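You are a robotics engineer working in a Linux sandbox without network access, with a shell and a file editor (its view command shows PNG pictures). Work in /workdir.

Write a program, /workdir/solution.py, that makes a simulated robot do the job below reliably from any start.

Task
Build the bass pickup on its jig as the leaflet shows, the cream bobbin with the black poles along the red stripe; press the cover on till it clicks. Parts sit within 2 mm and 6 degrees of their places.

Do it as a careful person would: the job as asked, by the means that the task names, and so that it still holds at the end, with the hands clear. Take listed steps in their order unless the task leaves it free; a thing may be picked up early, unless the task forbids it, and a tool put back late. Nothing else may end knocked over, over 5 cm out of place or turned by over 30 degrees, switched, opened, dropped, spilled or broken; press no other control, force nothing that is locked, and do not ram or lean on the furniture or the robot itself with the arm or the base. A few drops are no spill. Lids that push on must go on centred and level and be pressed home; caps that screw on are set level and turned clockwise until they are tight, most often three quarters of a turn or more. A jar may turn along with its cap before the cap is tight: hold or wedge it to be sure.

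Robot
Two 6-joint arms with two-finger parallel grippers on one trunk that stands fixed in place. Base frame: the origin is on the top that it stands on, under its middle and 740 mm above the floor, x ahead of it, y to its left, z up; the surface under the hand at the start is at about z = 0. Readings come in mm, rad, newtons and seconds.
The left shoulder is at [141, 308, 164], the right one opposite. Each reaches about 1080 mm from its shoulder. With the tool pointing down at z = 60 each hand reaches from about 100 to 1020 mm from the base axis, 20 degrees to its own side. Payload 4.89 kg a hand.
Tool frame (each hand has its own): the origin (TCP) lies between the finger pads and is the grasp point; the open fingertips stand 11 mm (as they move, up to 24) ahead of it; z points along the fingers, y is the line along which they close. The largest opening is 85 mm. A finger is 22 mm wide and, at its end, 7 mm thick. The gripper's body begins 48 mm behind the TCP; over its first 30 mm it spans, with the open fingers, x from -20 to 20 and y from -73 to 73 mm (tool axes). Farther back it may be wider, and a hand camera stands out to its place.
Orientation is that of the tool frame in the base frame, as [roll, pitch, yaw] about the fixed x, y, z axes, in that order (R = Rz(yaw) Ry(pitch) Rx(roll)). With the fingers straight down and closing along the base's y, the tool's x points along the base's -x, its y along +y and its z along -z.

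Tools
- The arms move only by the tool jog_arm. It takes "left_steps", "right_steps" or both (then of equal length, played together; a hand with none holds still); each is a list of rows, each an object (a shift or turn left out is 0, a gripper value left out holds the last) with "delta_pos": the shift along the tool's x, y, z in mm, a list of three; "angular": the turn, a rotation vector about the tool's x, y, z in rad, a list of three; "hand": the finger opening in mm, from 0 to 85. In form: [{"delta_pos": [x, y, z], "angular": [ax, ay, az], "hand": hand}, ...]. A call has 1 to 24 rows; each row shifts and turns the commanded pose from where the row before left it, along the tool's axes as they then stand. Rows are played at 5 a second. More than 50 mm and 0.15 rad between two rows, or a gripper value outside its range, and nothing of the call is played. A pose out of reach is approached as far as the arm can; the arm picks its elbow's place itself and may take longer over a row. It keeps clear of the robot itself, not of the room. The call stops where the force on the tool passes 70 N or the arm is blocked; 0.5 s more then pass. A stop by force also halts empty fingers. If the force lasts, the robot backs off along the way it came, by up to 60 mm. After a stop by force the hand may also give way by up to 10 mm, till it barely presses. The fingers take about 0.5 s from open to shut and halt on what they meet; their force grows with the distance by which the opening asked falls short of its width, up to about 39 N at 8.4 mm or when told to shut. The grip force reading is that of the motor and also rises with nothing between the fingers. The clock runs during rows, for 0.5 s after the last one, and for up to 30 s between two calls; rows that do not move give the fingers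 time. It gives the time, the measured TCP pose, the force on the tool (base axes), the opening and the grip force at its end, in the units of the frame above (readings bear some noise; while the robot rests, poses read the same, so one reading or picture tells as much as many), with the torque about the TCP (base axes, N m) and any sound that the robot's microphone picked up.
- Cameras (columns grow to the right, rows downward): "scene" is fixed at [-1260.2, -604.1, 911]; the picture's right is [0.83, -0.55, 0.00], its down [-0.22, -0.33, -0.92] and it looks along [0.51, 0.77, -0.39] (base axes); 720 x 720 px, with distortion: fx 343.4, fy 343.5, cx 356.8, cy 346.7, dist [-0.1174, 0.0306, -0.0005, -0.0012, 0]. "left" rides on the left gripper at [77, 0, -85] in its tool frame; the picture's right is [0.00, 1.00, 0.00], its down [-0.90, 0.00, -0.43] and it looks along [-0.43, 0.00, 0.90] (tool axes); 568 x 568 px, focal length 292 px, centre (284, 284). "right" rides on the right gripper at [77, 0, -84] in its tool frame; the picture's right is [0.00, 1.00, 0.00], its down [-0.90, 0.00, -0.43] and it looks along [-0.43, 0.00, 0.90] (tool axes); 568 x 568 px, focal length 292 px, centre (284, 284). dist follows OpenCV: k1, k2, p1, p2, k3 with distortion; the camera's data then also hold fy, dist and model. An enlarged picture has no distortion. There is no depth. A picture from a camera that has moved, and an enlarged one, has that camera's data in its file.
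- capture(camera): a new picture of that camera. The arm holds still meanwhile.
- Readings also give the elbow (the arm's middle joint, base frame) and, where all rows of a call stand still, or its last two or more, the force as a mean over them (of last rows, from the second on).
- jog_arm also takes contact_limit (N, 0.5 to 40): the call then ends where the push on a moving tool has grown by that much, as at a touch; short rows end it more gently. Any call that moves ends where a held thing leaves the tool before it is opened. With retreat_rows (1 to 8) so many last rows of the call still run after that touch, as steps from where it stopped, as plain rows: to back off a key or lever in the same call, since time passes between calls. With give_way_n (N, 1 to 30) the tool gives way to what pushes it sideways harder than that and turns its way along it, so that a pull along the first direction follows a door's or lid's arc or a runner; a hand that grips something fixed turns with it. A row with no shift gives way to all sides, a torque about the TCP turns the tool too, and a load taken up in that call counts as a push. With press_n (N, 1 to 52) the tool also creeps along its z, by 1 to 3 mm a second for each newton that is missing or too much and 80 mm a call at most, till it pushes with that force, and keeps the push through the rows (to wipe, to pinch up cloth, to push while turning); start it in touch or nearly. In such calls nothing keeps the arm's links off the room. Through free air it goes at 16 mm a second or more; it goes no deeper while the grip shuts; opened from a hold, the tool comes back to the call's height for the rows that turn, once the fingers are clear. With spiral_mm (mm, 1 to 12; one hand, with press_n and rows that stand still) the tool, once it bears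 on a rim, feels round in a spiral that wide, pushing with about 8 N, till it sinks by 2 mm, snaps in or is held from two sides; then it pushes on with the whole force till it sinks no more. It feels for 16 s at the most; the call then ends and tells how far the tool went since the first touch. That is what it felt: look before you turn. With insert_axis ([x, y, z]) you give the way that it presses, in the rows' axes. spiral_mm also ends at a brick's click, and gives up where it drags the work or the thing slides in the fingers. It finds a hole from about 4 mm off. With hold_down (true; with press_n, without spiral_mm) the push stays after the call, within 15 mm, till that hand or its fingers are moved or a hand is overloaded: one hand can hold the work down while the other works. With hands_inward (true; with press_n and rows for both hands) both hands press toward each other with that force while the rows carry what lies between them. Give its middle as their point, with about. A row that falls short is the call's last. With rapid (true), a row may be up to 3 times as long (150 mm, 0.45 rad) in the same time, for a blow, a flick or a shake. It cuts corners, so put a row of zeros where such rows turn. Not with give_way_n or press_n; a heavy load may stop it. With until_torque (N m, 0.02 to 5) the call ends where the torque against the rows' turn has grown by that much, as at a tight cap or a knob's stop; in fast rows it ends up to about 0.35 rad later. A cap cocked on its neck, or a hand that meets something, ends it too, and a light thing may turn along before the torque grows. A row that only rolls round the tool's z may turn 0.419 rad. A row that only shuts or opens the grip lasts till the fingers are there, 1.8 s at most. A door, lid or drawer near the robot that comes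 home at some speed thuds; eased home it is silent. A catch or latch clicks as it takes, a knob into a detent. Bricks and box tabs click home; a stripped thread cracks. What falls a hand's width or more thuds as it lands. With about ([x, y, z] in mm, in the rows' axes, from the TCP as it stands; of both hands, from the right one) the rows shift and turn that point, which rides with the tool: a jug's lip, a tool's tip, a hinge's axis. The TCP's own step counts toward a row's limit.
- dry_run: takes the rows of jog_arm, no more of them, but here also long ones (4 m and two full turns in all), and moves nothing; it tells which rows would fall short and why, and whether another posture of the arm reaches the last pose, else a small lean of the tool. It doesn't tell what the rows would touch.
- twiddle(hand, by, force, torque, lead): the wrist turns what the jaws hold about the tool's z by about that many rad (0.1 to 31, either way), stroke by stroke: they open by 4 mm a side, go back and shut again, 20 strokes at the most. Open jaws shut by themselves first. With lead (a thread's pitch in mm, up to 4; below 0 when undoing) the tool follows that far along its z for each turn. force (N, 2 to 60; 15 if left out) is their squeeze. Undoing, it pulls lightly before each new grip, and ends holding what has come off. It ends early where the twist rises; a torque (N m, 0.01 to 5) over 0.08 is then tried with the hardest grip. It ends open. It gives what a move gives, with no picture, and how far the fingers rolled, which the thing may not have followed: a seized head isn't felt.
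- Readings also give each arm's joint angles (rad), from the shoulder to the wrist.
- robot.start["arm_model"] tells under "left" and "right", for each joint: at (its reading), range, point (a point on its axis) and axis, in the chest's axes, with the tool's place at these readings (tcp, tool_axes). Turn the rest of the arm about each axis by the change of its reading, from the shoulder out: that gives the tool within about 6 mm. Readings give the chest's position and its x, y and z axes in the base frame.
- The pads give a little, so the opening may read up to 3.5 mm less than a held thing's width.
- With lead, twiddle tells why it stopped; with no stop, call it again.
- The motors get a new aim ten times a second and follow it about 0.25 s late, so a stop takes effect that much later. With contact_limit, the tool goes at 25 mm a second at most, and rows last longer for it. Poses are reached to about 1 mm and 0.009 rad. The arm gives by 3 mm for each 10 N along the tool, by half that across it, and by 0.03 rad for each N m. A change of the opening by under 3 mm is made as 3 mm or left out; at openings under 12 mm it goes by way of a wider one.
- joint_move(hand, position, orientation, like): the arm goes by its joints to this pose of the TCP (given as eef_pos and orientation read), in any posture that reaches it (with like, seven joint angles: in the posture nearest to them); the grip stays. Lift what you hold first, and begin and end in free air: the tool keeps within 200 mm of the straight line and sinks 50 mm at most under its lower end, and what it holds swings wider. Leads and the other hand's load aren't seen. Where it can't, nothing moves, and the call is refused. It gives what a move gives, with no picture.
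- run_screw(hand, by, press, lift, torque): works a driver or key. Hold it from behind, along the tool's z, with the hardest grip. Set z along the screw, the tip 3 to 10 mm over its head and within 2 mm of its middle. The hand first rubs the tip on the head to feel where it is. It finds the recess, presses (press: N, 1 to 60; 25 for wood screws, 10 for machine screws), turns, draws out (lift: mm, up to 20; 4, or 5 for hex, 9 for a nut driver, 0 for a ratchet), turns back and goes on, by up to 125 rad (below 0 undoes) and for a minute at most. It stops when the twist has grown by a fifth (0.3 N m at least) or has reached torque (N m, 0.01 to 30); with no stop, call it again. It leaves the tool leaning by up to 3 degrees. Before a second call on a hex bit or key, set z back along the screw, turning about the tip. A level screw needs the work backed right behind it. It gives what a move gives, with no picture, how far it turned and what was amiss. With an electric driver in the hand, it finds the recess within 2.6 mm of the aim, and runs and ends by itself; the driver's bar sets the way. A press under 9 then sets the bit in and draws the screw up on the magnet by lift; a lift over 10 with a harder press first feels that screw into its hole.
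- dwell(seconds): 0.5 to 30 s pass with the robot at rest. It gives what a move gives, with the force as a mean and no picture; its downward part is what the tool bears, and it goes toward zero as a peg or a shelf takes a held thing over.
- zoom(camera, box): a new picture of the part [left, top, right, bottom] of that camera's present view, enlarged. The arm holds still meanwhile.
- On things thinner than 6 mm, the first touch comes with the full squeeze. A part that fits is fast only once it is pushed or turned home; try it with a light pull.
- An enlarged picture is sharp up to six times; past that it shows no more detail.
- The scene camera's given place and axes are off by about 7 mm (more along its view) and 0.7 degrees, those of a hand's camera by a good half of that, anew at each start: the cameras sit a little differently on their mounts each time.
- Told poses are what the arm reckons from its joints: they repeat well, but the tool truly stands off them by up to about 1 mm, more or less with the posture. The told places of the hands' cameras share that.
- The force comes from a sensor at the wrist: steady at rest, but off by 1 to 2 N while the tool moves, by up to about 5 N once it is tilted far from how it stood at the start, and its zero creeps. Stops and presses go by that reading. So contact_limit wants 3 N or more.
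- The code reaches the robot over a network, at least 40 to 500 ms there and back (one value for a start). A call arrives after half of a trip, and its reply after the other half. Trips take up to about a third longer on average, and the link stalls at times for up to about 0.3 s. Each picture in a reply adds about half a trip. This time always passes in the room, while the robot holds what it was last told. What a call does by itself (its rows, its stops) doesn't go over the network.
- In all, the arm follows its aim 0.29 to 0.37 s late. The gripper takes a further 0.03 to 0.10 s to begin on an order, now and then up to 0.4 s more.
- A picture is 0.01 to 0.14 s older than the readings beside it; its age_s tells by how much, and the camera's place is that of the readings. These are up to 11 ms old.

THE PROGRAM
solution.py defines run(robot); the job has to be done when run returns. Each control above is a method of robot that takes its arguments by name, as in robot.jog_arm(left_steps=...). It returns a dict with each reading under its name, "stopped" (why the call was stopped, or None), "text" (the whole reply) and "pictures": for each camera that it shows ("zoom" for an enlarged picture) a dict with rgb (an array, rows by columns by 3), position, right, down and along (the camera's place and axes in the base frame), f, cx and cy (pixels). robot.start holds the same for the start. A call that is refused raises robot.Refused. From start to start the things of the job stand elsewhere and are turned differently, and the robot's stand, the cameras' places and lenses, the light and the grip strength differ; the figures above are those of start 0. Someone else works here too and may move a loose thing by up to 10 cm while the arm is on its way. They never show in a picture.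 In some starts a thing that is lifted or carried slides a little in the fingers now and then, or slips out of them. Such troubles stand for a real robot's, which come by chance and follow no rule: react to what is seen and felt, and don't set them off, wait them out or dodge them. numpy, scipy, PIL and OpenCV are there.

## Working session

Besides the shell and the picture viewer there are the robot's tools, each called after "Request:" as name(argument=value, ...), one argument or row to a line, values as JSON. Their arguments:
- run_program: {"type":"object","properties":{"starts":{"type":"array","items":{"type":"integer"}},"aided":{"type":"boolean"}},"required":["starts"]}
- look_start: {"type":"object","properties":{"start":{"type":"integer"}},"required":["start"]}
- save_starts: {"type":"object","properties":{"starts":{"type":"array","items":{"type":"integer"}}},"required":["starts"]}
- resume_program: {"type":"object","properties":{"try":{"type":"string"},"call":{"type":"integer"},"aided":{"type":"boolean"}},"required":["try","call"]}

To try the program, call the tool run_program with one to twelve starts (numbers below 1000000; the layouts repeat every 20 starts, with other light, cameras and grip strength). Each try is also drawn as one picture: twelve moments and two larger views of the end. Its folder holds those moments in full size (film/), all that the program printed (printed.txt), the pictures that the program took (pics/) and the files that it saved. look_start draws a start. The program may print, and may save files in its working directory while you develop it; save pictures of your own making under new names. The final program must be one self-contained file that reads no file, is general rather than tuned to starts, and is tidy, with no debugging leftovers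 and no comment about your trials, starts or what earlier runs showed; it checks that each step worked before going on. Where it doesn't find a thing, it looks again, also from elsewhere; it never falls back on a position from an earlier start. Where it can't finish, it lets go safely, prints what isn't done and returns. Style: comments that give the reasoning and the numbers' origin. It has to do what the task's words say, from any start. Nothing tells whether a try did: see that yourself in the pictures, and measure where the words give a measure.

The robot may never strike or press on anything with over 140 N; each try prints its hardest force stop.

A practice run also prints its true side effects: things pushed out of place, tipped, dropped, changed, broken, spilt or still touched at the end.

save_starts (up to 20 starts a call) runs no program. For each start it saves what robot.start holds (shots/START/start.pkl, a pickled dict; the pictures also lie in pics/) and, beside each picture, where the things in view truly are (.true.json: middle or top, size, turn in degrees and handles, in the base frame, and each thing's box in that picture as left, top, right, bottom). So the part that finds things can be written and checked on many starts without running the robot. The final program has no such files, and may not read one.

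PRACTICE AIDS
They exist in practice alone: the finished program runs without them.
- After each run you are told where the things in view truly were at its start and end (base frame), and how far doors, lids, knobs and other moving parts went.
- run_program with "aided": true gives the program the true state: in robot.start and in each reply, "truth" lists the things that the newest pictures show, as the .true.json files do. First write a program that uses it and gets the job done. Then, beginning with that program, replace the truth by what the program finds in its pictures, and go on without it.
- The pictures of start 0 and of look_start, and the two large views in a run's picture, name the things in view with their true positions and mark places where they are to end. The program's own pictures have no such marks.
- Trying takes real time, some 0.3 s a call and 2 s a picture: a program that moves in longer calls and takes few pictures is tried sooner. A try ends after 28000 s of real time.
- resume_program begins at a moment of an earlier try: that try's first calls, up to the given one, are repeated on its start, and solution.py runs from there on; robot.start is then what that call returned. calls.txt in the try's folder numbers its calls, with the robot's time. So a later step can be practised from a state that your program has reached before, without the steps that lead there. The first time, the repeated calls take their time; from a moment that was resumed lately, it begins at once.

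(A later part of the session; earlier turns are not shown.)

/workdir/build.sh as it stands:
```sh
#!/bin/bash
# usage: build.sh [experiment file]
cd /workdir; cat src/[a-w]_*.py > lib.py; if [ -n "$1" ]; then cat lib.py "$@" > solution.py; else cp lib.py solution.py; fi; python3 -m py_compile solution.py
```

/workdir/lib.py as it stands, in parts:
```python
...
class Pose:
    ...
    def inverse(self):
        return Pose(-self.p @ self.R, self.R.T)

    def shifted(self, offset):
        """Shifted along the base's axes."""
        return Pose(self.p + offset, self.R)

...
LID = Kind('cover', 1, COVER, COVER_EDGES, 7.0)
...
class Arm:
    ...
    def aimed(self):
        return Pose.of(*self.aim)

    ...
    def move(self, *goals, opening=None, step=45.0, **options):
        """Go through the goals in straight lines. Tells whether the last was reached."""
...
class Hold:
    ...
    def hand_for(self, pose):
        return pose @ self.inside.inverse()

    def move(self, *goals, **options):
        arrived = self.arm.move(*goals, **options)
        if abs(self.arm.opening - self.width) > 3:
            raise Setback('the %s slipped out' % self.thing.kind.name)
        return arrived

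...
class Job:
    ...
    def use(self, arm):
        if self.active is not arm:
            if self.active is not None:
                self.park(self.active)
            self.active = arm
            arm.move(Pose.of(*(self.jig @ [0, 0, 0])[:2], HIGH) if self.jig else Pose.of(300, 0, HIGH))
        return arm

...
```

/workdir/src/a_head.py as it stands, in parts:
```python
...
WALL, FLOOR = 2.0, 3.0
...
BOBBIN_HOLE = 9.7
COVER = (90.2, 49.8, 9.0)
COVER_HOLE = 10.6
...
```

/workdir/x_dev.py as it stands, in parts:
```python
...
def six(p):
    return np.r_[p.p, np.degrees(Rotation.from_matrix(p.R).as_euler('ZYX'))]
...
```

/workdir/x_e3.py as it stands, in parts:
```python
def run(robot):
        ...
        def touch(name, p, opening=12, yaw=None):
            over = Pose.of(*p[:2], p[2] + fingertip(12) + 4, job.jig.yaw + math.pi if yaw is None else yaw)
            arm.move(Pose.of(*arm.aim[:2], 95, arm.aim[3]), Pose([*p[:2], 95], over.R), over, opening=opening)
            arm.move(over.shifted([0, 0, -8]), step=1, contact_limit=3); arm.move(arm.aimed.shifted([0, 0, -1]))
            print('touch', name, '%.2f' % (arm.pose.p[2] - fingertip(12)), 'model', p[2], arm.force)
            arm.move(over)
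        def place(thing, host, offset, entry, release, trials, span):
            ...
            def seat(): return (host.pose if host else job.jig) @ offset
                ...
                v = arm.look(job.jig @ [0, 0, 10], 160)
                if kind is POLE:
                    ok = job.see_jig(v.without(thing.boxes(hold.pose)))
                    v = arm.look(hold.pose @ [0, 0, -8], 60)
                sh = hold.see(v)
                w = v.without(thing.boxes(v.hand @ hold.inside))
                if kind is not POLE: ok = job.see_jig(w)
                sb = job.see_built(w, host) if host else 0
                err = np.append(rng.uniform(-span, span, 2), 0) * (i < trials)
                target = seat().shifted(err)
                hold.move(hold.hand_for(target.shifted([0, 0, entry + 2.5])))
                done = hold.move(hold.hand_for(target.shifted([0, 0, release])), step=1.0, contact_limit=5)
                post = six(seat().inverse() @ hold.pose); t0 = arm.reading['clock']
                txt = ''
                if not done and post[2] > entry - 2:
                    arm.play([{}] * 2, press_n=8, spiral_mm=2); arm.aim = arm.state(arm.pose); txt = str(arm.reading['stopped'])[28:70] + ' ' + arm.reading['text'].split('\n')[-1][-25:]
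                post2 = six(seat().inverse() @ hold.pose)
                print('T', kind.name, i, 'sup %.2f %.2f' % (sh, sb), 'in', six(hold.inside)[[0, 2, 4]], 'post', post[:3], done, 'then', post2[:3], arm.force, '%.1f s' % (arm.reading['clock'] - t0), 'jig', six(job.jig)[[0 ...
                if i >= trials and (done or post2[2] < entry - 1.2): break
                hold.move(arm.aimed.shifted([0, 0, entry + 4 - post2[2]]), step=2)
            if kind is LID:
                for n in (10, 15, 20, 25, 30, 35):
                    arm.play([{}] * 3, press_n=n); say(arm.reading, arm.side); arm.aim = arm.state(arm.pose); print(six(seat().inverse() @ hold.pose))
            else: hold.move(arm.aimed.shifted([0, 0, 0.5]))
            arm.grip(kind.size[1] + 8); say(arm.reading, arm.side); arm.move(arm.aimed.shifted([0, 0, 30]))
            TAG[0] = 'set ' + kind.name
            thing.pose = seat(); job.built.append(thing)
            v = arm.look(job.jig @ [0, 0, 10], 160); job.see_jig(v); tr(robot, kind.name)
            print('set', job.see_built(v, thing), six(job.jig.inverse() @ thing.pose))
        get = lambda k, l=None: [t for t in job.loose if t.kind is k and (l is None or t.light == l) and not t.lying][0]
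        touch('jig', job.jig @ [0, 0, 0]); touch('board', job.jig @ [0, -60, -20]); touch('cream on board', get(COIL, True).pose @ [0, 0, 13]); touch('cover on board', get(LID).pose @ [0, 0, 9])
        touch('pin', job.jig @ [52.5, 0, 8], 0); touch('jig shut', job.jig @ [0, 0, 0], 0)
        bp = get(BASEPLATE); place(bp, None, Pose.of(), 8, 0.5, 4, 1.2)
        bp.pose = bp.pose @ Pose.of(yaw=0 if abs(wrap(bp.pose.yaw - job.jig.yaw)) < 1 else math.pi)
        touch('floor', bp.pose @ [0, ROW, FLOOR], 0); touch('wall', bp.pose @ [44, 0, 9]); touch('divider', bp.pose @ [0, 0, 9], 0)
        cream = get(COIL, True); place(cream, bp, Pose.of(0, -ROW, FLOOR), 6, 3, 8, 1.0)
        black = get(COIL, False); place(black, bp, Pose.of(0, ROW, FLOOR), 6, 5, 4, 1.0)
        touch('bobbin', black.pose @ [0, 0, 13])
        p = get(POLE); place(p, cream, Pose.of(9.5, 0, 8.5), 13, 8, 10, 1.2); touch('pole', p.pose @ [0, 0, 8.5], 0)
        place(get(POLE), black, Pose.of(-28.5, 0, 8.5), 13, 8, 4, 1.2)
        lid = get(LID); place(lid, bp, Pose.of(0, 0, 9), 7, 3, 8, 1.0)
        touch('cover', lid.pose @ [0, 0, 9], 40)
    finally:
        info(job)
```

Request:
run_program(
  starts=[6],
  aided=true,
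)

```text
start 6: the program ran to its end; ended at 939 s after 469 calls; force stops 0; side effects: none; picture: runs/013_start6/film.png
truly, at the start (base frame, mm): brass baseplate middle [410.0, 125.0, 22.0], turned -90.0 degrees; cream wound bobbin middle [390.0, -30.0, 16.0], turned -93.0 degrees; black pole piece middle [338.0, 80.0, 18.0], turned 40.0 degrees; black wound bobbin middle [467.0, -79.0, 16.0], turned 71.0 degrees; silver pole piece middle [443.0, -295.0, 9.0], turned -53.0 degrees; pickup cover middle [441.0, -177.0, 14.0], turned 24.0 degrees; leaflet middle [610.0, -36.0, 133.0], turned -89.0 degrees; drum tension gauge middle [860.0, 160.0, 112.0], turned -90.0 degrees; drum key middle [829.0, 299.0, 66.0], turned -70.0 degrees; board wiper middle [850.0, -100.0, 75.0], turned -10.0 degrees; blue parts board middle [335.0, -30.0, 9.0], turned -90.0 degrees; pickup jig middle [305.0, -30.0, 23.0], turned -90.0 degrees
truly, at the end (base frame, mm): brass baseplate middle [305.0, -29.0, 34.0], turned -90.0 degrees; cream wound bobbin middle [293.0, -29.0, 39.0], turned -90.0 degrees; black pole piece middle [293.0, -19.0, 41.0], turned 79.0 degrees; black pole piece middle [338.0, 81.0, 18.0], turned 40.0 degrees; black wound bobbin middle [317.0, -29.0, 39.0], turned 90.0 degrees; silver pole piece middle [317.0, -58.0, 41.0], turned -79.0 degrees; pickup cover middle [305.0, -29.0, 43.0], turned 90.0 degrees; pickup jig middle [305.0, -29.0, 23.0], turned -90.0 degrees; blue parts board middle [335.0, -29.0, 9.0], turned -90.0 degrees; leaflet middle [610.0, -36.0, 133.0], turned -89.0 degrees
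7  7.66] False then [ 0.94 -0.33  1.98] [-2.7 -4.1  7.5] 17.5 s jig [303.11 -28.6  -89.9 ]  .0], [-0.0001, 0.0, 1.0]]
T cover 1 sup 1.00 0.74 in [  0.06 -23.19  -2.62] post [ 0.28 -0.14  2.43] False then [ 0.28 -0.14  2.43] [-1.  -0.6  0.7] 0.0 s jig [303.27 -28.65 -89.89] 
T cover 2 sup 0.99 0.88 in [  0.02 -23.14  -2.48] post [-0.41 -0.29  8.1 ] False then [-0.3   1.96  2.39] [ 0.3 -0.5  0.7] 6.0 s jig [303.31 -28.5  -89.9 ] ): it sank and bears again, or is held fro e is now the measured one
T cover 3 sup 0.99 0.96 in [  0.   -23.07  -2.67] post [-0.83  0.56  3.27] True then [-0.83  0.56  3.27] [-0.1 -0.8  0.2] 0.0 s jig [303.57 -28.54 -89.91] 
T cover 4 sup 0.99 0.85 in [  0.04 -23.1   -2.63] post [-0.89 -0.01  3.24] True then [-0.89 -0.01  3.24] [ 0.6 -0.4  0. ] 0.0 s jig [303.07 -28.41 -89.89] 
T cover 5 sup 0.99 0.89 in [  0.01 -23.08  -2.58] post [-0.75 -0.3   8.35] False then [ 1.07 -0.49  2.77] [-0.7 -2.5  1.1] 6.7 s jig [303.04 -28.36 -89.91] ): it sank and bears again, or is held fro e is now the measured one
T cover 6 sup 0.99 0.75 in [  0.06 -23.14  -2.62] post [ 0.72 -1.09  8.31] False then [1.15 1.54 6.49] [-2.   1.1  8. ] 17.7 s jig [303.58 -28.34 -89.91]  .0], [-0.0001, 0.0, 1.0]]
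T cover 7 sup 0.97 0.94 in [  0.07 -23.09  -2.73] post [-1.39  1.21  6.52] False then [-0.08  1.65  6.12] [-0.1 -2.4  5.4] 17.5 s jig [303.63 -28.55 -89.89]  .0], [-0.0001, 0.0, 1.0]]
T cover 8 sup 0.99 0.96 in [  0.02 -23.07  -2.71] post [-0.03  0.73  8.06] False then [-0.08  1.32  2.65] [ 0.7 -1.   1.3] 11.3 s jig [303.78 -28.29 -89.89] ): it sank and bears again, or is held fro e is now the measured one
    922.2 [303.7, -28.1, 61.9] [-0.6, -2.5, 10.8] 49.6 None []
[ 0.12  1.21  2.45 -0.39 -0.22 -0.28]
    923.7 [304.0, -27.9, 61.8] [-1.2, -0.6, 16.0] 49.6 None []
[ 0.36  0.91  2.35 -0.39 -0.34 -0.28]
    925.2 [304.3, -27.8, 61.5] [-0.3, -2.3, 20.6] 49.6 None []
[ 0.46  0.47  2.05 -0.48 -0.34 -0.62]
    926.7 [304.1, -28.2, 60.6] [-3.4, -2.3, 25.0] 49.6 None ['heard: snap']
[ 0.04  0.81  1.15 -0.5  -0.28 -0.28]
    928.2 [304.1, -28.2, 60.5] [-4.5, -3.5, 30.4] 49.6 None []
[ 0.04  0.81  1.05 -0.5  -0.28 -0.28]
    929.7 [304.3, -27.7, 57.7] [-4.7, -2.7, 27.5] 49.6 None []
[ 0.6   0.49 -1.75 -0.37 -0.39 -0.51]
    931.8 [304.3, -27.7, 57.8] [-0.2, -0.6, -0.4] 58.0 None []
    truth pickup cover [305.0, -29.0, 43.0] 90.0 0 [38.0, 48.0]
set 0.8389261744966443 [  0.16  -0.08   9.03 179.89   0.02  -0.  ]
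touch cover 45.50 model 46.17604604204289 [-0.4 -1.5  3.4]
```

```bash
cd /workdir && grep -v -e '^pole' -e again -e grasp -e 'truth.*pole' runs/013_start6/printed.txt | cut -c1-290 | sed -e 's/  */ /g' | tail -n +6
```

```text
touch jig 29.10 model 29.0 [-1.1 -0.9 3.7]
touch board 8.90 model 9.000000000000004 [-0.1 -1. 4. ]
touch cream on board 22.00 model 21.995490183379147 [-0.5 0. 3.6]
touch cover on board 18.30 model 17.99780987893063 [-1. -0.1 3.6]
touch pin 36.50 model 37.0 [-1.4 -0.7 4.2]
touch jig shut 28.50 model 29.0 [-0.8 -0.3 3.6]
T baseplate 0 sup 0.90 0.00 in [ 0.1 -24.78 0.86] post [-0.04 0.14 6.24] False then [-0.72 -0.13 -0.97] [ 0.2 3.2 -2.3] 18.3 s jig [303.66 -29.85 -89.94] 0, 0.0], [0.0, 0.0, 1.0]]
T baseplate 3 sup 0.90 0.00 in [ -0.38 -24.19 4.75] post [-1.85 0.39 0.89] True then [-1.85 0.39 0.89] [3.1 0.4 2. ] 0.0 s jig [303.73 -29.17 -89.6 ] 
 176.6 [304.6, -31.5, 52.2] [-0.8, -1.1, 0.4] 57.6 None []
 truth brass baseplate [305.0, -30.0, 34.0] -90.0 0 [29.0, 38.0]
set 0.8023255813953488 [ 0.83 -0.01 -0. -179.78 -0. -0. ]
touch floor 31.50 model 31.765183898886445 [-1. -0.2 3.9]
touch wall 38.20 model 37.65984780576 [-0.4 -0.5 3.5]
touch divider 37.30 model 37.769251680401496 [-0.6 -0.5 3.7]
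T bobbin 0 sup 0.86 0.97 in [ -0.13 -33. 0.08] post [-1.02 0.02 3.43] True then [-1.02 0.02 3.43] [-0.1 -0.8 0.2] 0.0 s jig [303.41 -29.12 -89.65] 
T bobbin 1 sup 0.94 0.95 in [ -0.39 -32.73 0.33] post [-0.26 0.27 3.74] True then [-0.26 0.27 3.74] [ 0.4 -1.2 0.4] 0.0 s jig [303.69 -29.09 -89.63] 
T bobbin 4 sup 0.86 0.72 in [ -1.6 -31.79 3.28] post [-0.31 -0.05 2.98] True then [-0.31 -0.05 2.98] [ 0. -0.4 0.4] 0.0 s jig [303.69 -30.09 -89.61] 
T bobbin 5 sup 0.91 0.73 in [ -1.64 -31.76 3.34] post [-0.79 -0.06 3.76] True then [-0.79 -0.06 3.76] [-0.7 -0.6 0.1] 0.0 s jig [303.66 -29.96 -89.65] 
T bobbin 8 sup 0.86 0.93 in [ -0.91 -32.27 3.58] post [-0.12 -0.25 2.56] True then [-0.12 -0.25 2.56] [ 0. -0.6 0.2] 0.0 s jig [303.47 -29.88 -89.64] 
 280.5 [292.9, -31.0, 66.4] [0.2, -0.6, 0.7] 29.6 None []
 truth cream wound bobbin [293.0, -29.0, 39.0] -90.0 0 [32.0, 45.0]
 truth black wound bobbin [467.0, -79.0, 16.0] 71.0 0 [9.0, 22.0]
set 0.9076923076923077 [ -1.08 -11.47 3.01 179.78 0.01 -0. ]
T bobbin 1 sup 0.95 0.95 in [ -0.15 -32.78 -0.07] post [1.18 0.53 6.47] False then [0.21 1.03 5.37] [3.9 0.4 8.1] 17.5 s jig [303.52 -28.39 -89.71] .0], [-0.0001, 0.0, 1.0]]
T bobbin 2 sup 0.92 0.91 in [ -0.25 -32.41 -1.3 ] post [0.33 0.16 6.03] False then [-3.14 -1.11 5.35] [-3.6 7.9 8. ] 17.5 s jig [303.35 -28.65 -89.67] .0], [-0.0001, 0.0, 1.0]]
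T bobbin 3 sup 0.94 0.92 in [ 0.74 -32.98 -3.13] post [-0.91 -0.5 5.68] False then [-5.89 -6.61 6.51] [-1.3 1.2 8.1] 17.5 s jig [303.96 -29.79 -89.87] .0], [-0.0001, 0.0, 1.0]]
T bobbin 5 sup 0.95 0.68 in [ 1.18 -32.87 -5.28] post [ 0.49 -0.13 6.46] False then [ 1.81 -1.36 6.27] [-3.6 -1.6 8.7] 17.5 s jig [304.18 -29.9 -89.87] .0], [-0.0001, 0.0, 1.0]]
T bobbin 6 sup 1.00 0.66 in [ 1.36 -32.92 -5.79] post [ 0.02 -0.56 6.48] False then [ 1.24 -1.78 6.59] [-2.5 -1.8 8.4] 17.5 s jig [304.18 -30.01 -89.88] .0], [-0.0001, 0.0, 1.0]]
T bobbin 7 sup 0.95 0.87 in [ 1.48 -32.9 -6.09] post [-0.34 -0.91 6.27] False then [-2.07 1.14 6.31] [-0.5 -2.9 9. ] 17.5 s jig [304.2 -30.14 -89.88] .0], [-0.0001, 0.0, 1.0]]
T bobbin 8 sup 0.92 0.96 in [ 1.53 -32.78 -6.67] post [-0.1 -0.01 6.33] False then [-1.29 -9.64 6.24] [-0.7 2.1 7. ] 7.6 s jig [304.07 -29.7 -89.87] .0], [-0.0001, 0.0, 1.0]]
T bobbin 9 sup 0.95 0.69 in [ 1.75 -32.83 -7.26] post [-0.26 0.19 6.46] False then [-1.94 -4.51 6.39] [-0.8 2.2 8.2] 17.5 s jig [304.17 -29.89 -89.87] .0], [-0.0001, 0.0, 1.0]]
T bobbin 10 sup 0.98 0.90 in [ 1.78 -32.64 -8.12] post [-0.37 0.18 6.99] False then [-3.78 -2.52 6.4 ] [1.2 0.3 7.6] 17.5 s jig [304.38 -29.83 -89.87] .0], [-0.0001, 0.0, 1.0]]
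T bobbin 11 sup 0.94 0.91 in [ 1.66 -32.43 -8.22] post [-0.21 -2.56 7.03] False then [-6.05 -5.95 6.54] [0.7 1. 7.1] 6.3 s jig [304.1 -29.71 -89.87] .0], [-0.0001, 0.0, 1.0]]
T bobbin 12 sup 0.95 0.87 in [ 1.93 -32.57 -8.73] post [-0.78 -0.63 6.65] False then [-2.5 -5.84 6.18] [1.5 1.7 5.2] 5.7 s jig [303.59 -29.84 -89.86] .0], [-0.0001, 0.0, 1.0]]
T bobbin 13 sup 0.97 0.92 in [ 2. -32.43 -9.39] post [-0.6 -1.49 7.26] False then [-6.17 -8.93 6.55] [0.7 2.1 5.3] 8.9 s jig [303.62 -29.62 -89.87] .0], [-0.0001, 0.0, 1.0]]
T bobbin 14 sup 0.94 0.91 in [ 2.31 -32.61 -10.02] post [-1.73 0.52 7.24] False then [-2.78 0.92 6.93] [ 2.2 -1.2 9.3] 17.5 s jig [303.32 -29.76 -89.84] .0], [-0.0001, 0.0, 1.0]]
T bobbin 15 sup 0.97 0.86 in [ 1.83 -32.26 -9.36] post [-0.31 0.96 7.44] False then [0.19 2.18 7.46] [-0.8 -6. 10.7] 17.5 s jig [303.12 -29.45 -89.85] .0], [-0.0001, 0.0, 1.0]]
 587.6 [314.0, -25.9, 70.1] [0.3, -0.8, 0.5] 29.6 None []
 truth cream wound bobbin [292.0, -30.0, 39.0] -90.0 0 [32.0, 45.0]
 truth black wound bobbin [315.0, -30.0, 41.0] 91.0 18 [32.0, 51.0]
set 0.525 [ 0.79 12.46 3.02 -179.52 0.02 -0. ]
touch bobbin 50.20 model 44.399823725601856 [-0.3 -0.6 3.2]
T pole 3 sup 1.00 1.00 in [ -0.02 -25.28 0.98] post [-0.04 0.35 8.63] True then [-0.04 0.35 8.63] [ 0.4 -2.9 1.4] 0.0 s jig [303.05 -28.82 -89.87] 
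T pole 7 sup 1.00 0.97 in [ -0.25 -25.05 1.46] post [-0.13 -0.26 8.38] True then [-0.13 -0.26 8.38] [ 0.1 -0.2 -0.1] 0.0 s jig [303.19 -28.64 -89.9 ] 
T pole 9 sup 1.00 1.00 in [ -0.34 -24.98 1.59] post [-0.06 -0.15 8.15] True then [-0.06 -0.15 8.15] [-0.6 0.6 0.6] 0.0 s jig [303.15 -28.57 -89.89] 
 718.9 [291.7, -19.8, 69.2] [-0.3, -0.5, 1.1] 17.2 None []
set 0.6388888888888888 [ -9.52 -12.08 11.53 157.53 0. -0.01]
touch pole 48.60 model 48.122546281668804 [-0.4 -0.4 3. ]
T pole 1 sup 1.00 0.00 in [ 0.62 -25.64 0.19] post [-1.49 0.32 8.56] True then [-1.49 0.32 8.56] [ 0.4 -0.7 0.6] 0.0 s jig [302.83 -28.51 -89.87] 
T pole 3 sup 1.00 0.00 in [ 0.66 -25.66 0.08] post [-1.25 -0.18 8.35] True then [-1.25 -0.18 8.35] [-0.1 -0.4 0.3] 0.0 s jig [302.99 -28.51 -89.84] 
T pole 4 sup 1.00 0.00 in [ 0.69 -25.67 -0. ] post [ 0.41 -0.18 8.32] True then [ 0.41 -0.18 8.32] [ 0. -0.7 -0.3] 0.0 s jig [303.13 -28.62 -89.86] 
 783.0 [316.3, -58.9, 73.6] [0.2, -0.9, -0.6] 17.2 None []
set 0.6428571428571429 [ 29.45 12.34 11.53 135.13 0.01 -0.01]
T cover 0 sup 0.99 0.86 in [ -0.31 -23.52 0.17] post [-1.39 -0.37 7.66] False then [ 0.94 -0.33 1.98] [-2.7 -4.1 7.5] 17.5 s jig [303.11 -28.6 -89.9 ] .0], [-0.0001, 0.0, 1.0]]
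T cover 1 sup 1.00 0.74 in [ 0.06 -23.19 -2.62] post [ 0.28 -0.14 2.43] False then [ 0.28 -0.14 2.43] [-1. -0.6 0.7] 0.0 s jig [303.27 -28.65 -89.89] 
T cover 3 sup 0.99 0.96 in [ 0. -23.07 -2.67] post [-0.83 0.56 3.27] True then [-0.83 0.56 3.27] [-0.1 -0.8 0.2] 0.0 s jig [303.57 -28.54 -89.91] 
T cover 4 sup 0.99 0.85 in [ 0.04 -23.1 -2.63] post [-0.89 -0.01 3.24] True then [-0.89 -0.01 3.24] [ 0.6 -0.4 0. ] 0.0 s jig [303.07 -28.41 -89.89] 
T cover 6 sup 0.99 0.75 in [ 0.06 -23.14 -2.62] post [ 0.72 -1.09 8.31] False then [1.15 1.54 6.49] [-2. 1.1 8. ] 17.7 s jig [303.58 -28.34 -89.91] .0], [-0.0001, 0.0, 1.0]]
T cover 7 sup 0.97 0.94 in [ 0.07 -23.09 -2.73] post [-1.39 1.21 6.52] False then [-0.08 1.65 6.12] [-0.1 -2.4 5.4] 17.5 s jig [303.63 -28.55 -89.89] .0], [-0.0001, 0.0, 1.0]]
 922.2 [303.7, -28.1, 61.9] [-0.6, -2.5, 10.8] 49.6 None []
[ 0.12 1.21 2.45 -0.39 -0.22 -0.28]
 923.7 [304.0, -27.9, 61.8] [-1.2, -0.6, 16.0] 49.6 None []
[ 0.36 0.91 2.35 -0.39 -0.34 -0.28]
 925.2 [304.3, -27.8, 61.5] [-0.3, -2.3, 20.6] 49.6 None []
[ 0.46 0.47 2.05 -0.48 -0.34 -0.62]
 926.7 [304.1, -28.2, 60.6] [-3.4, -2.3, 25.0] 49.6 None ['heard: snap']
[ 0.04 0.81 1.15 -0.5 -0.28 -0.28]
 928.2 [304.1, -28.2, 60.5] [-4.5, -3.5, 30.4] 49.6 None []
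[ 0.04 0.81 1.05 -0.5 -0.28 -0.28]
 929.7 [304.3, -27.7, 57.7] [-4.7, -2.7, 27.5] 49.6 None []
[ 0.6 0.49 -1.75 -0.37 -0.39 -0.51]
 931.8 [304.3, -27.7, 57.8] [-0.2, -0.6, -0.4] 58.0 None []
 truth pickup cover [305.0, -29.0, 43.0] 90.0 0 [38.0, 48.0]
set 0.8389261744966443 [ 0.16 -0.08 9.03 179.89 0.02 -0. ]
touch cover 45.50 model 46.17604604204289 [-0.4 -1.5 3.4]
```

```bash
cd /workdir
sed -i 's/^COVER = (90.2, 49.8, 9.0)/COVER = (90.2, 49.8, 9.4)/' src/a_head.py && python3 - <<'E'
s=open('x_e3.py').read()
a=s.index("                err = np.append"); b=s.index("            if kind is LID:")
s=s[:a]+'''                err = np.append(rng.uniform(-span, span, 2), 0) * (i < trials)
                rim = seat().shifted(err + [0, 0, entry]); wig = i % 2 == 1 or i >= trials
                hold.move(hold.hand_for(rim.shifted([0, 0, 2])))
                f0 = arm.force
                if wig: way = [rim.shifted([0.7 * math.cos(k * .785), 0.7 * math.sin(k * .785), 0.3 - 1.8 * k / 16]) for k in range(17)]
                else: way = [rim.shifted([0, 0, -k / 2]) for k in range(4)]
                hold.move(*[hold.hand_for(p) for p in way + [rim.shifted([0, 0, -1.5])]])
                post = six(seat().inverse() @ hold.pose); f = arm.force - f0
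                done = False
                if f[2] < 2.5:
                    done = hold.move(hold.hand_for(rim.shifted([0, 0, release - entry])), step=0.7, contact_limit=4)
                post2 = six(seat().inverse() @ hold.pose)
                print('T', kind.name, i, 'W' if wig else '-', 'sup %.2f %.2f' % (sh, sb), 'in', six(hold.inside)[[0, 2, 4]], 'post', post[:3], f, done, 'then', post2[:3], 'jig', six(job.jig)[[0, 1, 3]])
                if i >= trials and done: break
                hold.move(arm.aimed.shifted([0, 0, entry + 4 - post2[2]]), step=2)
'''+s[b:]
import re
s=re.sub(r"\n        touch\(.*","",s).replace("; touch('pole', p.pose @ [0, 0, 8.5], 0)","")
s=s.replace("8, 0.5, 4, 1.2","8, 2, 8, .5").replace("6, 3, 8, 1.0","6, 2.5, 12, .5").replace("6, 5, 4, 1.0","6, 4.5, 0, .5").replace("13, 8, 10, 1.2","13, 8, 16, .5").replace("13, 8, 4, 1.2","13, 8, 6, .5").replace("7, 3, 8, 1.0","7, 3.5, 20, .5")
s=s.replace("(10, 15, 20, 25, 30, 35)","(28,)")
open('x_e4.py','w').write(s)
E
./build.sh x_dev.py x_e4.py
```

```text
(no output)
```

Request:
run_program(
  starts=[6],
  aided=true,
)

```text
start 6: the program ran to its end; ended at 928 s after 634 calls; force stops 0; side effects: none; picture: runs/014_start6/film.png
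truly, at the start (base frame, mm): brass baseplate middle [410.0, 125.0, 22.0], turned -90.0 degrees; cream wound bobbin middle [390.0, -30.0, 16.0], turned -93.0 degrees; black pole piece middle [338.0, 80.0, 18.0], turned 40.0 degrees; black wound bobbin middle [467.0, -79.0, 16.0], turned 71.0 degrees; silver pole piece middle [443.0, -295.0, 9.0], turned -53.0 degrees; pickup cover middle [441.0, -177.0, 14.0], turned 24.0 degrees; leaflet middle [610.0, -36.0, 133.0], turned -89.0 degrees; drum tension gauge middle [860.0, 160.0, 112.0], turned -90.0 degrees; drum key middle [829.0, 299.0, 66.0], turned -70.0 degrees; board wiper middle [850.0, -100.0, 75.0], turned -10.0 degrees; blue parts board middle [335.0, -30.0, 9.0], turned -90.0 degrees; pickup jig middle [305.0, -30.0, 23.0], turned -90.0 degrees
truly, at the end (base frame, mm): brass baseplate middle [307.0, -28.0, 34.0], turned -90.0 degrees; cream wound bobbin middle [295.0, -28.0, 39.0], turned -90.0 degrees; black pole piece middle [295.0, -18.0, 41.0], turned 78.0 degrees; black pole piece middle [339.0, 81.0, 18.0], turned 40.0 degrees; black wound bobbin middle [414.0, -80.0, 16.0], turned 79.0 degrees; silver pole piece middle [319.0, -59.0, 41.0], turned -100.0 degrees; pickup cover middle [307.0, -28.0, 45.0], turned 89.0 degrees; pickup jig middle [307.0, -28.0, 23.0], turned -90.0 degrees; blue parts board middle [336.0, -29.0, 9.0], turned -90.0 degrees; leaflet middle [610.0, -36.0, 133.0], turned -89.0 degrees
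4]
T cover 6 - sup 0.99 0.90 in [ -1.23 -24.89   0.52] post [0.58 0.59 6.77] [0.1 0.5 0.3] True then [0.79 0.48 4.77] jig [305.   -27.06 -90.04]
T cover 7 W sup 0.99 0.92 in [ -1.22 -24.9    0.49] post [-0.29 -0.53  7.05] [-0.4  0.1 -0.7] True then [-0.09  0.47  5.35] jig [305.03 -27.09 -90.01]
T cover 8 - sup 0.99 0.88 in [ -1.21 -24.89   0.49] post [0.84 0.3  7.79] [-0.1 -0.4  3.2] False then [0.84 0.3  7.79] jig [305.07 -27.12 -90.  ]
T cover 9 W sup 0.98 0.85 in [ -1.2  -24.9    0.46] post [0.85 0.36 7.66] [-0.7 -0.4  3.1] False then [0.85 0.36 7.66] jig [304.77 -26.94 -90.02]
T cover 10 - sup 0.99 0.92 in [ -1.24 -24.9    0.54] post [ 0.56 -0.18  7.64] [-0.4  0.1  3.3] False then [ 0.56 -0.18  7.64] jig [304.78 -27.01 -90.03]
T cover 11 W sup 0.99 0.90 in [ -1.22 -24.92   0.52] post [0.03 0.36 6.81] [0.2 0.  0.2] True then [0.13 1.26 5.01] jig [305.19 -27.24 -90.01]
T cover 12 - sup 0.99 0.85 in [ -1.26 -24.88   0.56] post [0.94 1.21 8.07] [-0.8 -0.2  3.6] False then [0.94 1.21 8.07] jig [305.13 -27.24 -90.02]
T cover 13 W sup 1.00 0.90 in [ -1.24 -24.87   0.54] post [-0.43 -0.47  7.15] [-0.7  0.5  0.9] True then [0.6  0.03 4.96] jig [304.97 -27.12 -90.01]
T cover 14 - sup 0.99 0.88 in [ -1.25 -24.91   0.57] post [1.04 0.51 8.12] [-0.2  0.5  2.8] False then [1.04 0.51 8.12] jig [305.1  -27.09 -90.03]
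T cover 15 W sup 1.00 0.92 in [ -1.24 -24.86   0.53] post [ 0.62 -0.23  7.29] [-0.5  0.7 -0.1] True then [0.72 0.07 5.49] jig [305.16 -27.07 -90.01]
T cover 16 - sup 0.97 0.85 in [ -1.26 -24.9    0.59] post [0.52 0.02 7.66] [-0.1  0.3  1. ] True then [ 0.59 -0.29  5.66] jig [305.13 -27.22 -90.04]
T cover 17 W sup 0.99 0.88 in [ -1.22 -24.91   0.54] post [0.94 0.44 7.06] [ 0.5 -0.4  0.3] True then [0.85 0.43 5.46] jig [304.94 -27.09 -90.01]
T cover 18 - sup 1.00 0.88 in [ -1.22 -24.9    0.52] post [0.64 0.53 7.38] [0.5 0.4 0.3] True then [0.65 0.42 5.48] jig [304.99 -27.11 -90.01]
T cover 19 W sup 1.00 0.92 in [ -1.23 -24.9    0.56] post [0.98 0.2  6.98] [-0.1 -1.3  0.2] True then [0.89 0.1  5.78] jig [304.99 -27.09 -90.03]
T cover 20 W sup 0.99 0.90 in [ -1.25 -24.89   0.55] post [0.78 0.62 7.  ] [-0.6  0.5 -0.5] True then [0.49 0.71 5.1 ] jig [305.03 -27.12 -90.02]
    924.8 [306.5, -26.2, 63.5] [-4.9, -6.3, 25.2] 49.6 None []
[ 0.81  0.21  2.4   0.28 -0.54 -0.33]
    926.9 [306.6, -26.4, 64.2] [0.5, -1.2, 0.5] 58.0 None []
    truth pickup cover [307.0, -28.0, 45.0] 89.0 2 [38.0, 52.0]
set 0.39285714285714285 [ -0.18   1.16   9.02 179.86   0.04   0.01]
```

```bash
cd /workdir && grep -v -e '^pole' -e '^ again' -e grasp -e 'truth.*pole' runs/014_start6/printed.txt | cut -c1-290 | sed -e 's/  */ /g' -e 's/ jig .*//' | tail -n +6
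```

```text
T baseplate 0 - sup 0.68 0.00 in [ -0.66 -23.4 0.3 ] post [-0. 0.71 7.47] [-0.6 0.6 3.4] False then [-0. 0.71 7.47]
T baseplate 1 W sup 0.64 0.00 in [ -0.87 -23.57 0.86] post [-1.27 -0.44 7.21] [ 1.2 -0.2 3.6] False then [-1.27 -0.44 7.21]
T baseplate 2 - sup 0.70 0.00 in [ -0.83 -23.58 0.9 ] post [-0.54 -0.07 7.74] [-1. 1. 4.5] False then [-0.54 -0.07 7.74]
T baseplate 3 W sup 0.72 0.00 in [ -0.94 -23.51 1.15] post [-0.74 0.17 8.31] [-0.2 -1. 3.5] False then [-0.74 0.17 8.31]
T baseplate 4 - sup 0.61 0.00 in [ -0.9 -23.76 1.14] post [-0.35 0.5 8.09] [-0.3 0.1 3.4] False then [-0.35 0.5 8.09]
T baseplate 5 W sup 0.66 0.00 in [ -0.85 -23.42 0.99] post [-1.07 -0.47 8.07] [ 2.7 -0.1 2.5] False then [-1.07 -0.47 8.07]
T baseplate 6 - sup 0.64 0.00 in [ -1.16 -23.27 1.78] post [-0.18 0.35 8.95] [-1.3 1. 5.9] False then [-0.18 0.35 8.95]
T baseplate 7 W sup 0.72 0.00 in [ -0.92 -23.16 1.09] post [-0.39 0.17 8.72] [ 0.2 -0.3 3.7] False then [-0.39 0.17 8.72]
T baseplate 8 W sup 0.65 0.00 in [ -0.71 -23.23 0.19] post [-0.67 -0.01 8. ] [-1.4 0.3 4.5] False then [-0.67 -0.01 8. ]
T baseplate 9 W sup 0.61 0.00 in [ -0.89 -23.07 0.64] post [-0.8 0.26 8.5 ] [ 1. -0.1 3.6] False then [-0.8 0.26 8.5 ]
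T baseplate 10 W sup 0.71 0.00 in [ -0.81 -23.11 0.47] post [-0.77 0.39 8.51] [-0.7 0.2 4.2] False then [-0.77 0.39 8.51]
T baseplate 11 W sup 0.69 0.00 in [ -0.78 -23.38 0.95] post [-0.34 0.11 8.46] [-0.5 -1.2 4.7] False then [-0.34 0.11 8.46]
T baseplate 12 W sup 0.74 0.00 in [ -1.02 -23.41 1.28] post [-0.83 0.06 8.86] [-0.4 -0.1 3.9] False then [-0.83 0.06 8.86]
T baseplate 13 W sup 0.64 0.00 in [ -0.85 -23.34 0.86] post [-0.84 0.38 8.68] [-1.7 0.6 4.7] False then [-0.84 0.38 8.68]
T baseplate 14 W sup 0.68 0.00 in [ -0.85 -23.52 1.04] post [-0.48 0.13 8.93] [-0.9 -1.1 1.3] False then [-0.5 0.08 8.64]
T baseplate 15 W sup 0.63 0.00 in [ -0.99 -23.53 1.25] post [ 0.04 -0.07 8.72] [-0.6 -0.1 6.3] False then [ 0.04 -0.07 8.72]
T baseplate 16 W sup 0.67 0.00 in [ -1.02 -23.18 1.66] post [-0.14 0.07 8.48] [ 0.5 -1.7 5.2] False then [-0.14 0.07 8.48]
T baseplate 17 W sup 0.68 0.00 in [ -1.05 -22.99 2.06] post [-0.06 0.18 8.91] [-1.2 -1. 7.2] False then [-0.06 0.18 8.91]
T baseplate 18 W sup 0.62 0.00 in [ -1.89 -22.89 4.79] post [ 0.26 -0.17 9.58] [-1.4 1. 5. ] False then [ 0.26 -0.17 9.58]
T baseplate 19 W sup 0.69 0.00 in [ -1.34 -23. 4.76] post [ 0.73 -0.15 9.12] [-0.6 -0.5 8.3] False then [ 0.73 -0.15 9.12]
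 214.0 [302.8, -29.7, 60.9] [-0.3, -0.3, 0.8] 57.6 None []
 truth brass baseplate [301.0, -29.0, 41.0] -90.0 17 [29.0, 52.0]
set 0.41605839416058393 [ -0.06 0.28 -0. 179.65 -0. -0. ]
T bobbin 0 - sup 0.92 0.48 in [ -1.52 -32.07 1.41] post [1.19 0.49 9.03] [-9.1 0.1 11.7] False then [1.19 0.49 9.03]
T bobbin 1 W sup 0.39 0.66 in [ -1.48 -31.96 1.27] post [ 0.91 -1.37 7.5 ] [-1.3 1.6 5.4] False then [ 0.91 -1.37 7.5 ]
T bobbin 2 - sup 0.33 0.55 in [ -1.3 -31.56 1.76] post [-0.11 0.09 1.55] [ 2. 0.5 -10.2] False then [-0.12 0.29 1.25]
T bobbin 3 W sup 0.36 0.69 in [ -1.56 -31.18 1.11] post [ 0.4 -0.42 4.68] [ 0.1 -0.1 0. ] True then [ 0.09 -0.52 2.28]
T bobbin 4 - sup 0.39 0.64 in [ -1.69 -31.28 1.64] post [-0.04 -0.41 3.73] [-0.7 -0.7 0.1] True then [-0.05 -0.61 1.93]
T bobbin 5 W sup 0.41 0.66 in [ -1.52 -31.24 0.82] post [-0.11 -0.61 4.51] [ 0.5 -0.4 0.5] False then [-0.24 -0.51 4.31]
T bobbin 6 - sup 0.39 0.74 in [ -1.54 -31.19 0.51] post [ 1.02 -0.76 5.46] [-0.2 -1. 1.7] True then [ 1.02 -0.96 4.16]
T bobbin 7 W sup 0.31 0.73 in [ -1.42 -31.06 -0.14] post [ 0.72 -0.52 4.81] [ 1.7 -0.1 1.9] False then [ 0.61 -0.68 4.31]
T bobbin 8 - sup 0.33 0.70 in [ -1.56 -30.61 0.23] post [0.78 0.04 5.46] [-0.1 -1.1 3.9] False then [0.78 0.04 5.46]
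T bobbin 9 W sup 0.76 0.70 in [ -0.62 -29.82 -1.72] post [-0.54 0.44 5.24] [0.1 0.2 0.1] False then [-0.4 0.43 4.44]
T bobbin 10 - sup 0.76 0.70 in [ -0.3 -29.45 -2.54] post [0.03 0.54 4.68] [0.3 0.9 0.8] False then [-0.03 0.38 4.48]
T bobbin 11 W sup 0.77 0.75 in [ -0.16 -29.46 -2.85] post [-0.58 -0.45 5.22] [-0.6 1. 2.4] False then [-0.69 -0.16 4.83]
T bobbin 12 W sup 0.77 0.72 in [ -0.41 -29.28 -2.55] post [-0.08 -0.15 5.09] [-0.6 -0.2 -0.2] False then [0.04 0.55 4.19]
T bobbin 13 W sup 0.79 0.71 in [ -0.5 -29.24 -2.32] post [-0.31 -0.1 5.35] [-1.9 -1.5 2.9] False then [-0.31 -0.1 5.35]
T bobbin 14 W sup 0.74 0.74 in [ -0.46 -29.24 -2.35] post [-0.54 0.19 5.47] [-1.5 0.3 2.5] False then [-0.54 0.19 5.47]
T bobbin 15 W sup 0.79 0.84 in [ -0.54 -29.15 -2.37] post [-0.24 -0.64 5.96] [-0.8 0.5 0.8] False then [-0.24 -0.74 5.96]
T bobbin 16 W sup 0.79 0.82 in [ -0.55 -29.18 -2.36] post [-0.24 0.52 4.57] [-2.5 1. 1.2] False then [-0.24 0.76 4.16]
T bobbin 17 W sup 0.77 0.71 in [ -0.52 -29.27 -2.36] post [-0.03 0.25 5.22] [-2.4 0.7 0.5] False then [-0.03 0.42 5.22]
T bobbin 18 W sup 0.80 0.86 in [ -0.45 -29.33 -2.41] post [-0.02 -0.2 5.6 ] [-3. 0.1 3.7] False then [-0.02 -0.2 5.6 ]
T bobbin 19 W sup 0.79 0.79 in [ -0.44 -29.31 -2.42] post [-0.09 0.03 5.69] [-2.7 1.1 0.9] False then [-0.05 0.04 5.59]
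T bobbin 20 W sup 0.77 0.76 in [ -0.46 -29.31 -2.35] post [-0.1 0.29 4.99] [-3. 0.2 1.1] False then [-0.27 0.43 4.39]
T bobbin 21 W sup 0.85 0.78 in [ -0.48 -29.36 -2.27] post [-0.2 0.15 4.97] [-3. 0.4 1. ] False then [-0.19 0.26 4.66]
T bobbin 22 W sup 0.79 0.79 in [ -0.54 -29.28 -2.2 ] post [0.22 0.14 5.77] [-2.4 2. 0.3] False then [0.16 0.18 5.67]
T bobbin 23 W sup 0.87 0.79 in [ -0.52 -29.34 -2.13] post [-0.24 0.05 5.11] [-3.4 1.2 3.4] False then [-0.24 0.05 5.11]
 419.5 [295.8, -29.0, 69.7] [0.5, -0.8, -0.3] 29.2 None []
 truth cream wound bobbin [295.0, -30.0, 39.0] -90.0 0 [32.0, 45.0]
 truth black wound bobbin [467.0, -79.0, 16.0] 71.0 0 [9.0, 22.0]
set 0.9523809523809523 [ 0.88 -11.47 3.02 -179.92 0.02 0.01]
T bobbin 0 W sup 0.55 0.84 in [ -2.67 -31.46 1.37] post [ 0.27 -0.44 4.72] [ 0.4 0.9 -0.1] True then [-0.03 -0.64 4.72]
 443.4 [318.5, -28.3, 67.4] [1.4, -0.6, 1.0] 29.6 None []
 truth cream wound bobbin [294.0, -30.0, 39.0] -90.0 0 [32.0, 45.0]
 truth black wound bobbin [414.0, -80.0, 16.0] 79.0 0 [9.0, 22.0]
set 0.46153846153846156 [ 1.78 11.76 3.01 -179.9 0.03 0.01]
T pole 0 - sup 0.97 1.00 in [ -0.64 -26.03 -0.13] post [ 0.01 -1.36 11.2 ] [ 0.3 -0.5 0.2] True then [-0.33 -1.29 8.5 ]
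T pole 1 W sup 1.00 1.00 in [ -0.66 -25.98 -0.07] post [-0.77 -1.08 12.49] [-0.8 0.6 2.7] False then [-0.77 -1.08 12.49]
T pole 2 - sup 1.00 0.81 in [ -0.74 -25.92 0.02] post [-0.42 -0.28 12.24] [0.2 0.2 1. ] True then [-0.64 -0.28 8.54]
T pole 3 W sup 1.00 0.91 in [ -0.72 -25.91 -0.03] post [-0.62 -1.23 12.64] [-1.4 0.9 1.4] True then [-0.74 -0.7 8.84]
T pole 4 - sup 0.94 0.87 in [ -0.76 -25.88 -0.06] post [-0.71 -0.22 12.46] [-1.2 0.1 2. ] True then [-1. -0.16 8.56]
T pole 5 W sup 1.00 0.92 in [ -0.77 -25.85 -0.05] post [-0.66 -0.98 12.8 ] [-1.1 1. 0.6] False then [-0.54 -0.74 12. ]
T pole 6 - sup 1.00 0.95 in [ -0.78 -25.84 -0.05] post [ 0.33 -0.33 12.92] [-0.3 -1.1 2.1] True then [-0.04 -0.33 8.62]
T pole 7 W sup 1.00 1.00 in [ -0.81 -25.8 -0.01] post [ 1.06 -0.36 13.08] [-0.3 -1.3 1. ] False then [ 0.48 -0.01 12.58]
T pole 8 - sup 1.00 0.92 in [ -0.82 -25.78 -0.01] post [-0.43 0.15 11.36] [-0.2 -0.3 -0.4] True then [-0.51 0.22 8.55]
T pole 9 W sup 1.00 0.91 in [ -0.85 -25.74 0.06] post [-0.06 -0.63 11.72] [-1.3 -3.2 1.1] True then [-0.13 -0.45 9.02]
T pole 10 - sup 1.00 0.97 in [ -0.89 -25.69 0.2 ] post [-0.32 -0.18 12.4 ] [ 0.1 -0.4 -0.2] True then [-0.4 -0.23 9.1 ]
T pole 11 W sup 0.94 0.86 in [ -0.94 -25.65 0.32] post [-0.11 -0.26 12.98] [-0.9 -3. 4.3] False then [-0.11 -0.26 12.98]
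T pole 12 - sup 1.00 0.89 in [ -0.97 -25.62 0.36] post [ 0.32 -0.38 13.48] [-0.8 -3.6 4. ] False then [ 0.32 -0.38 13.48]
T pole 13 W sup 1.00 0.81 in [ -0.99 -25.59 0.34] post [-0.54 -0.9 13.19] [-3.5 -2.6 1.5] False then [-0.78 -0.63 12.88]
T pole 14 - sup 1.00 0.95 in [ -1.02 -25.54 0.52] post [ 0.43 -0.35 13.45] [-2. -3.8 5.1] False then [ 0.43 -0.35 13.45]
T pole 15 W sup 1.00 0.89 in [ -1.06 -25.51 0.56] post [-0.16 -0.17 12.97] [-1.3 -3.4 3.9] False then [-0.16 -0.17 12.97]
T pole 16 W sup 0.97 0.85 in [ -1.06 -25.48 0.6 ] post [-0.12 -0.26 13.07] [-2.1 -3.9 3.9] False then [-0.12 -0.26 13.07]
T pole 17 W sup 0.97 0.84 in [ -1.09 -25.46 0.61] post [ 0.09 -0.69 13.26] [-1.6 -3.8 3.6] False then [ 0.09 -0.69 13.26]
T pole 18 W sup 1.00 0.92 in [ -1.12 -25.42 0.68] post [ 0.05 -0.24 13.21] [-1. -2.7 3.6] False then [ 0.05 -0.24 13.21]
T pole 19 W sup 1.00 0.97 in [ -1.17 -25.38 0.8 ] post [ 0.19 -0.45 13.61] [-1.1 -1.8 3.1] False then [ 0.19 -0.45 13.61]
T pole 20 W sup 1.00 0.97 in [ -1.16 -25.35 0.78] post [ 0.2 -0.38 13.78] [-1.1 -3.7 3.5] False then [ 0.2 -0.38 13.78]
T pole 21 W sup 1.00 0.76 in [ -1.21 -25.32 0.88] post [ 0.03 -0.33 14.11] [-0.3 -2.2 1.7] False then [ 0.06 -0.27 14.11]
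T pole 22 W sup 0.97 0.77 in [ -1.24 -25.28 1. ] post [ 1.27 0.15 14.52] [-1.7 -1.8 8.5] False then [ 1.27 0.15 14.52]
T pole 23 W sup 0.97 0.94 in [ -1.23 -25.28 0.93] post [ 1.24 0.04 14.44] [-1.1 -0.6 7.3] False then [ 1.24 0.04 14.44]
T pole 24 W sup 1.00 0.95 in [ -1.2 -25.28 0.81] post [-0.39 -0.17 13.15] [-0.7 -4.7 6.1] False then [-0.39 -0.17 13.15]
T pole 25 W sup 1.00 1.00 in [ -1.24 -25.26 0.87] post [-0.3 -0.27 12.99] [-0.3 -4.7 3.7] False then [-0.3 -0.27 12.99]
T pole 26 W sup 1.00 1.00 in [ -1.25 -25.25 0.85] post [-0.09 -0.51 13.5 ] [-0.5 -3.4 3.3] False then [-0.09 -0.51 13.5 ]
T pole 27 W sup 1.00 0.76 in [ -1.27 -25.22 0.93] post [-0.23 0.07 13.63] [-0.8 -4. 4.1] False then [-0.23 0.07 13.63]
 679.3 [295.0, -16.4, 79.6] [-0.3, -0.8, 0.2] 17.2 None []
set 0.6 [ -9.3 -11.07 11.58 156.21 0.01 0.01]
T pole 0 - sup 1.00 0.12 in [ -0.3 -27.25 0.56] post [ 0.57 0.87 12.26] [-0.4 0.1 -0.1] True then [0.39 0.95 8.76]
T pole 1 W sup 0.97 0.31 in [ -0.31 -27.26 0.87] post [ 0.51 0.78 11.9 ] [ 0.2 -0.2 0.2] True then [-0.16 1.5 8.6 ]
T pole 2 - sup 1.00 0.38 in [ -0.31 -27.27 1.08] post [ 0.07 0.1 11.26] [ 0.2 -0.8 1.2] True then [0.51 0.91 8.56]
T pole 3 W sup 0.97 0.25 in [ -0.32 -27.28 1.17] post [ 0.59 0.06 12.01] [ 0.4 -0.2 -0.5] True then [0.38 0.05 8.71]
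T pole 4 - sup 1.00 0.29 in [ -0.32 -27.28 1.22] post [ 0.37 0.69 12.48] [-0.9 0.6 0.3] True then [-0.05 0.45 8.67]
T pole 5 W sup 1.00 0.30 in [ -0.32 -27.29 1.27] post [ 0.2 -0.07 12.44] [-0.1 -0.4 -0.3] True then [0.68 0.83 9.04]
T pole 6 W sup 1.00 0.24 in [ -0.33 -27.3 1.29] post [-0.11 0.22 13.03] [-0.6 0.2 -0.1] True then [0.52 0.95 9.14]
 755.5 [317.9, -58.3, 76.3] [-0.7, -0.7, 0.4] 17.2 None []
set 0.5428571428571428 [ 31.88 12.78 11.53 112.4 0.02 -0.03]
T cover 0 - sup 0.99 0.90 in [ -1.27 -24.9 0.61] post [0.34 0.06 7.23] [0.2 0. 0.2] True then [0.35 0.05 4.83]
T cover 1 W sup 0.96 0.88 in [ -1.26 -24.89 0.54] post [0.78 0.89 6.66] [0.2 0.2 0.5] True then [0.64 0.68 4.86]
T cover 2 - sup 0.98 0.92 in [ -1.25 -24.9 0.53] post [1.29 1.02 7.76] [-0.3 -0.5 3.6] False then [1.29 1.02 7.76]
T cover 3 W sup 1.00 0.94 in [ -1.25 -24.86 0.53] post [ 0.87 -0.05 7. ] [ 0.5 -1.2 -1. ] True then [ 1.04 -0.36 4.79]
T cover 4 - sup 0.99 0.90 in [ -1.22 -24.9 0.51] post [ 0.89 -0.25 6.46] [ 0.8 -0.4 0.8] True then [ 0.9 -0.35 4.86]
T cover 5 W sup 0.99 0.92 in [ -1.23 -24.89 0.5 ] post [0.76 0.55 6.69] [-0.5 0.5 0. ] True then [0.87 0.44 4.89]
T cover 6 - sup 0.99 0.90 in [ -1.23 -24.89 0.52] post [0.58 0.59 6.77] [0.1 0.5 0.3] True then [0.79 0.48 4.77]
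T cover 7 W sup 0.99 0.92 in [ -1.22 -24.9 0.49] post [-0.29 -0.53 7.05] [-0.4 0.1 -0.7] True then [-0.09 0.47 5.35]
T cover 8 - sup 0.99 0.88 in [ -1.21 -24.89 0.49] post [0.84 0.3 7.79] [-0.1 -0.4 3.2] False then [0.84 0.3 7.79]
T cover 9 W sup 0.98 0.85 in [ -1.2 -24.9 0.46] post [0.85 0.36 7.66] [-0.7 -0.4 3.1] False then [0.85 0.36 7.66]
T cover 10 - sup 0.99 0.92 in [ -1.24 -24.9 0.54] post [ 0.56 -0.18 7.64] [-0.4 0.1 3.3] False then [ 0.56 -0.18 7.64]
T cover 11 W sup 0.99 0.90 in [ -1.22 -24.92 0.52] post [0.03 0.36 6.81] [0.2 0. 0.2] True then [0.13 1.26 5.01]
T cover 12 - sup 0.99 0.85 in [ -1.26 -24.88 0.56] post [0.94 1.21 8.07] [-0.8 -0.2 3.6] False then [0.94 1.21 8.07]
T cover 13 W sup 1.00 0.90 in [ -1.24 -24.87 0.54] post [-0.43 -0.47 7.15] [-0.7 0.5 0.9] True then [0.6 0.03 4.96]
T cover 14 - sup 0.99 0.88 in [ -1.25 -24.91 0.57] post [1.04 0.51 8.12] [-0.2 0.5 2.8] False then [1.04 0.51 8.12]
T cover 15 W sup 1.00 0.92 in [ -1.24 -24.86 0.53] post [ 0.62 -0.23 7.29] [-0.5 0.7 -0.1] True then [0.72 0.07 5.49]
T cover 16 - sup 0.97 0.85 in [ -1.26 -24.9 0.59] post [0.52 0.02 7.66] [-0.1 0.3 1. ] True then [ 0.59 -0.29 5.66]
T cover 17 W sup 0.99 0.88 in [ -1.22 -24.91 0.54] post [0.94 0.44 7.06] [ 0.5 -0.4 0.3] True then [0.85 0.43 5.46]
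T cover 18 - sup 1.00 0.88 in [ -1.22 -24.9 0.52] post [0.64 0.53 7.38] [0.5 0.4 0.3] True then [0.65 0.42 5.48]
T cover 19 W sup 1.00 0.92 in [ -1.23 -24.9 0.56] post [0.98 0.2 6.98] [-0.1 -1.3 0.2] True then [0.89 0.1 5.78]
T cover 20 W sup 0.99 0.90 in [ -1.25 -24.89 0.55] post [0.78 0.62 7. ] [-0.6 0.5 -0.5] True then [0.49 0.71 5.1 ]
 924.8 [306.5, -26.2, 63.5] [-4.9, -6.3, 25.2] 49.6 None []
[ 0.81 0.21 2.4 0.28 -0.54 -0.33]
 926.9 [306.6, -26.4, 64.2] [0.5, -1.2, 0.5] 58.0 None []
 truth pickup cover [307.0, -28.0, 45.0] 89.0 2 [38.0, 52.0]
set 0.39285714285714285 [ -0.18 1.16 9.02 179.86 0.04 0.01]
```

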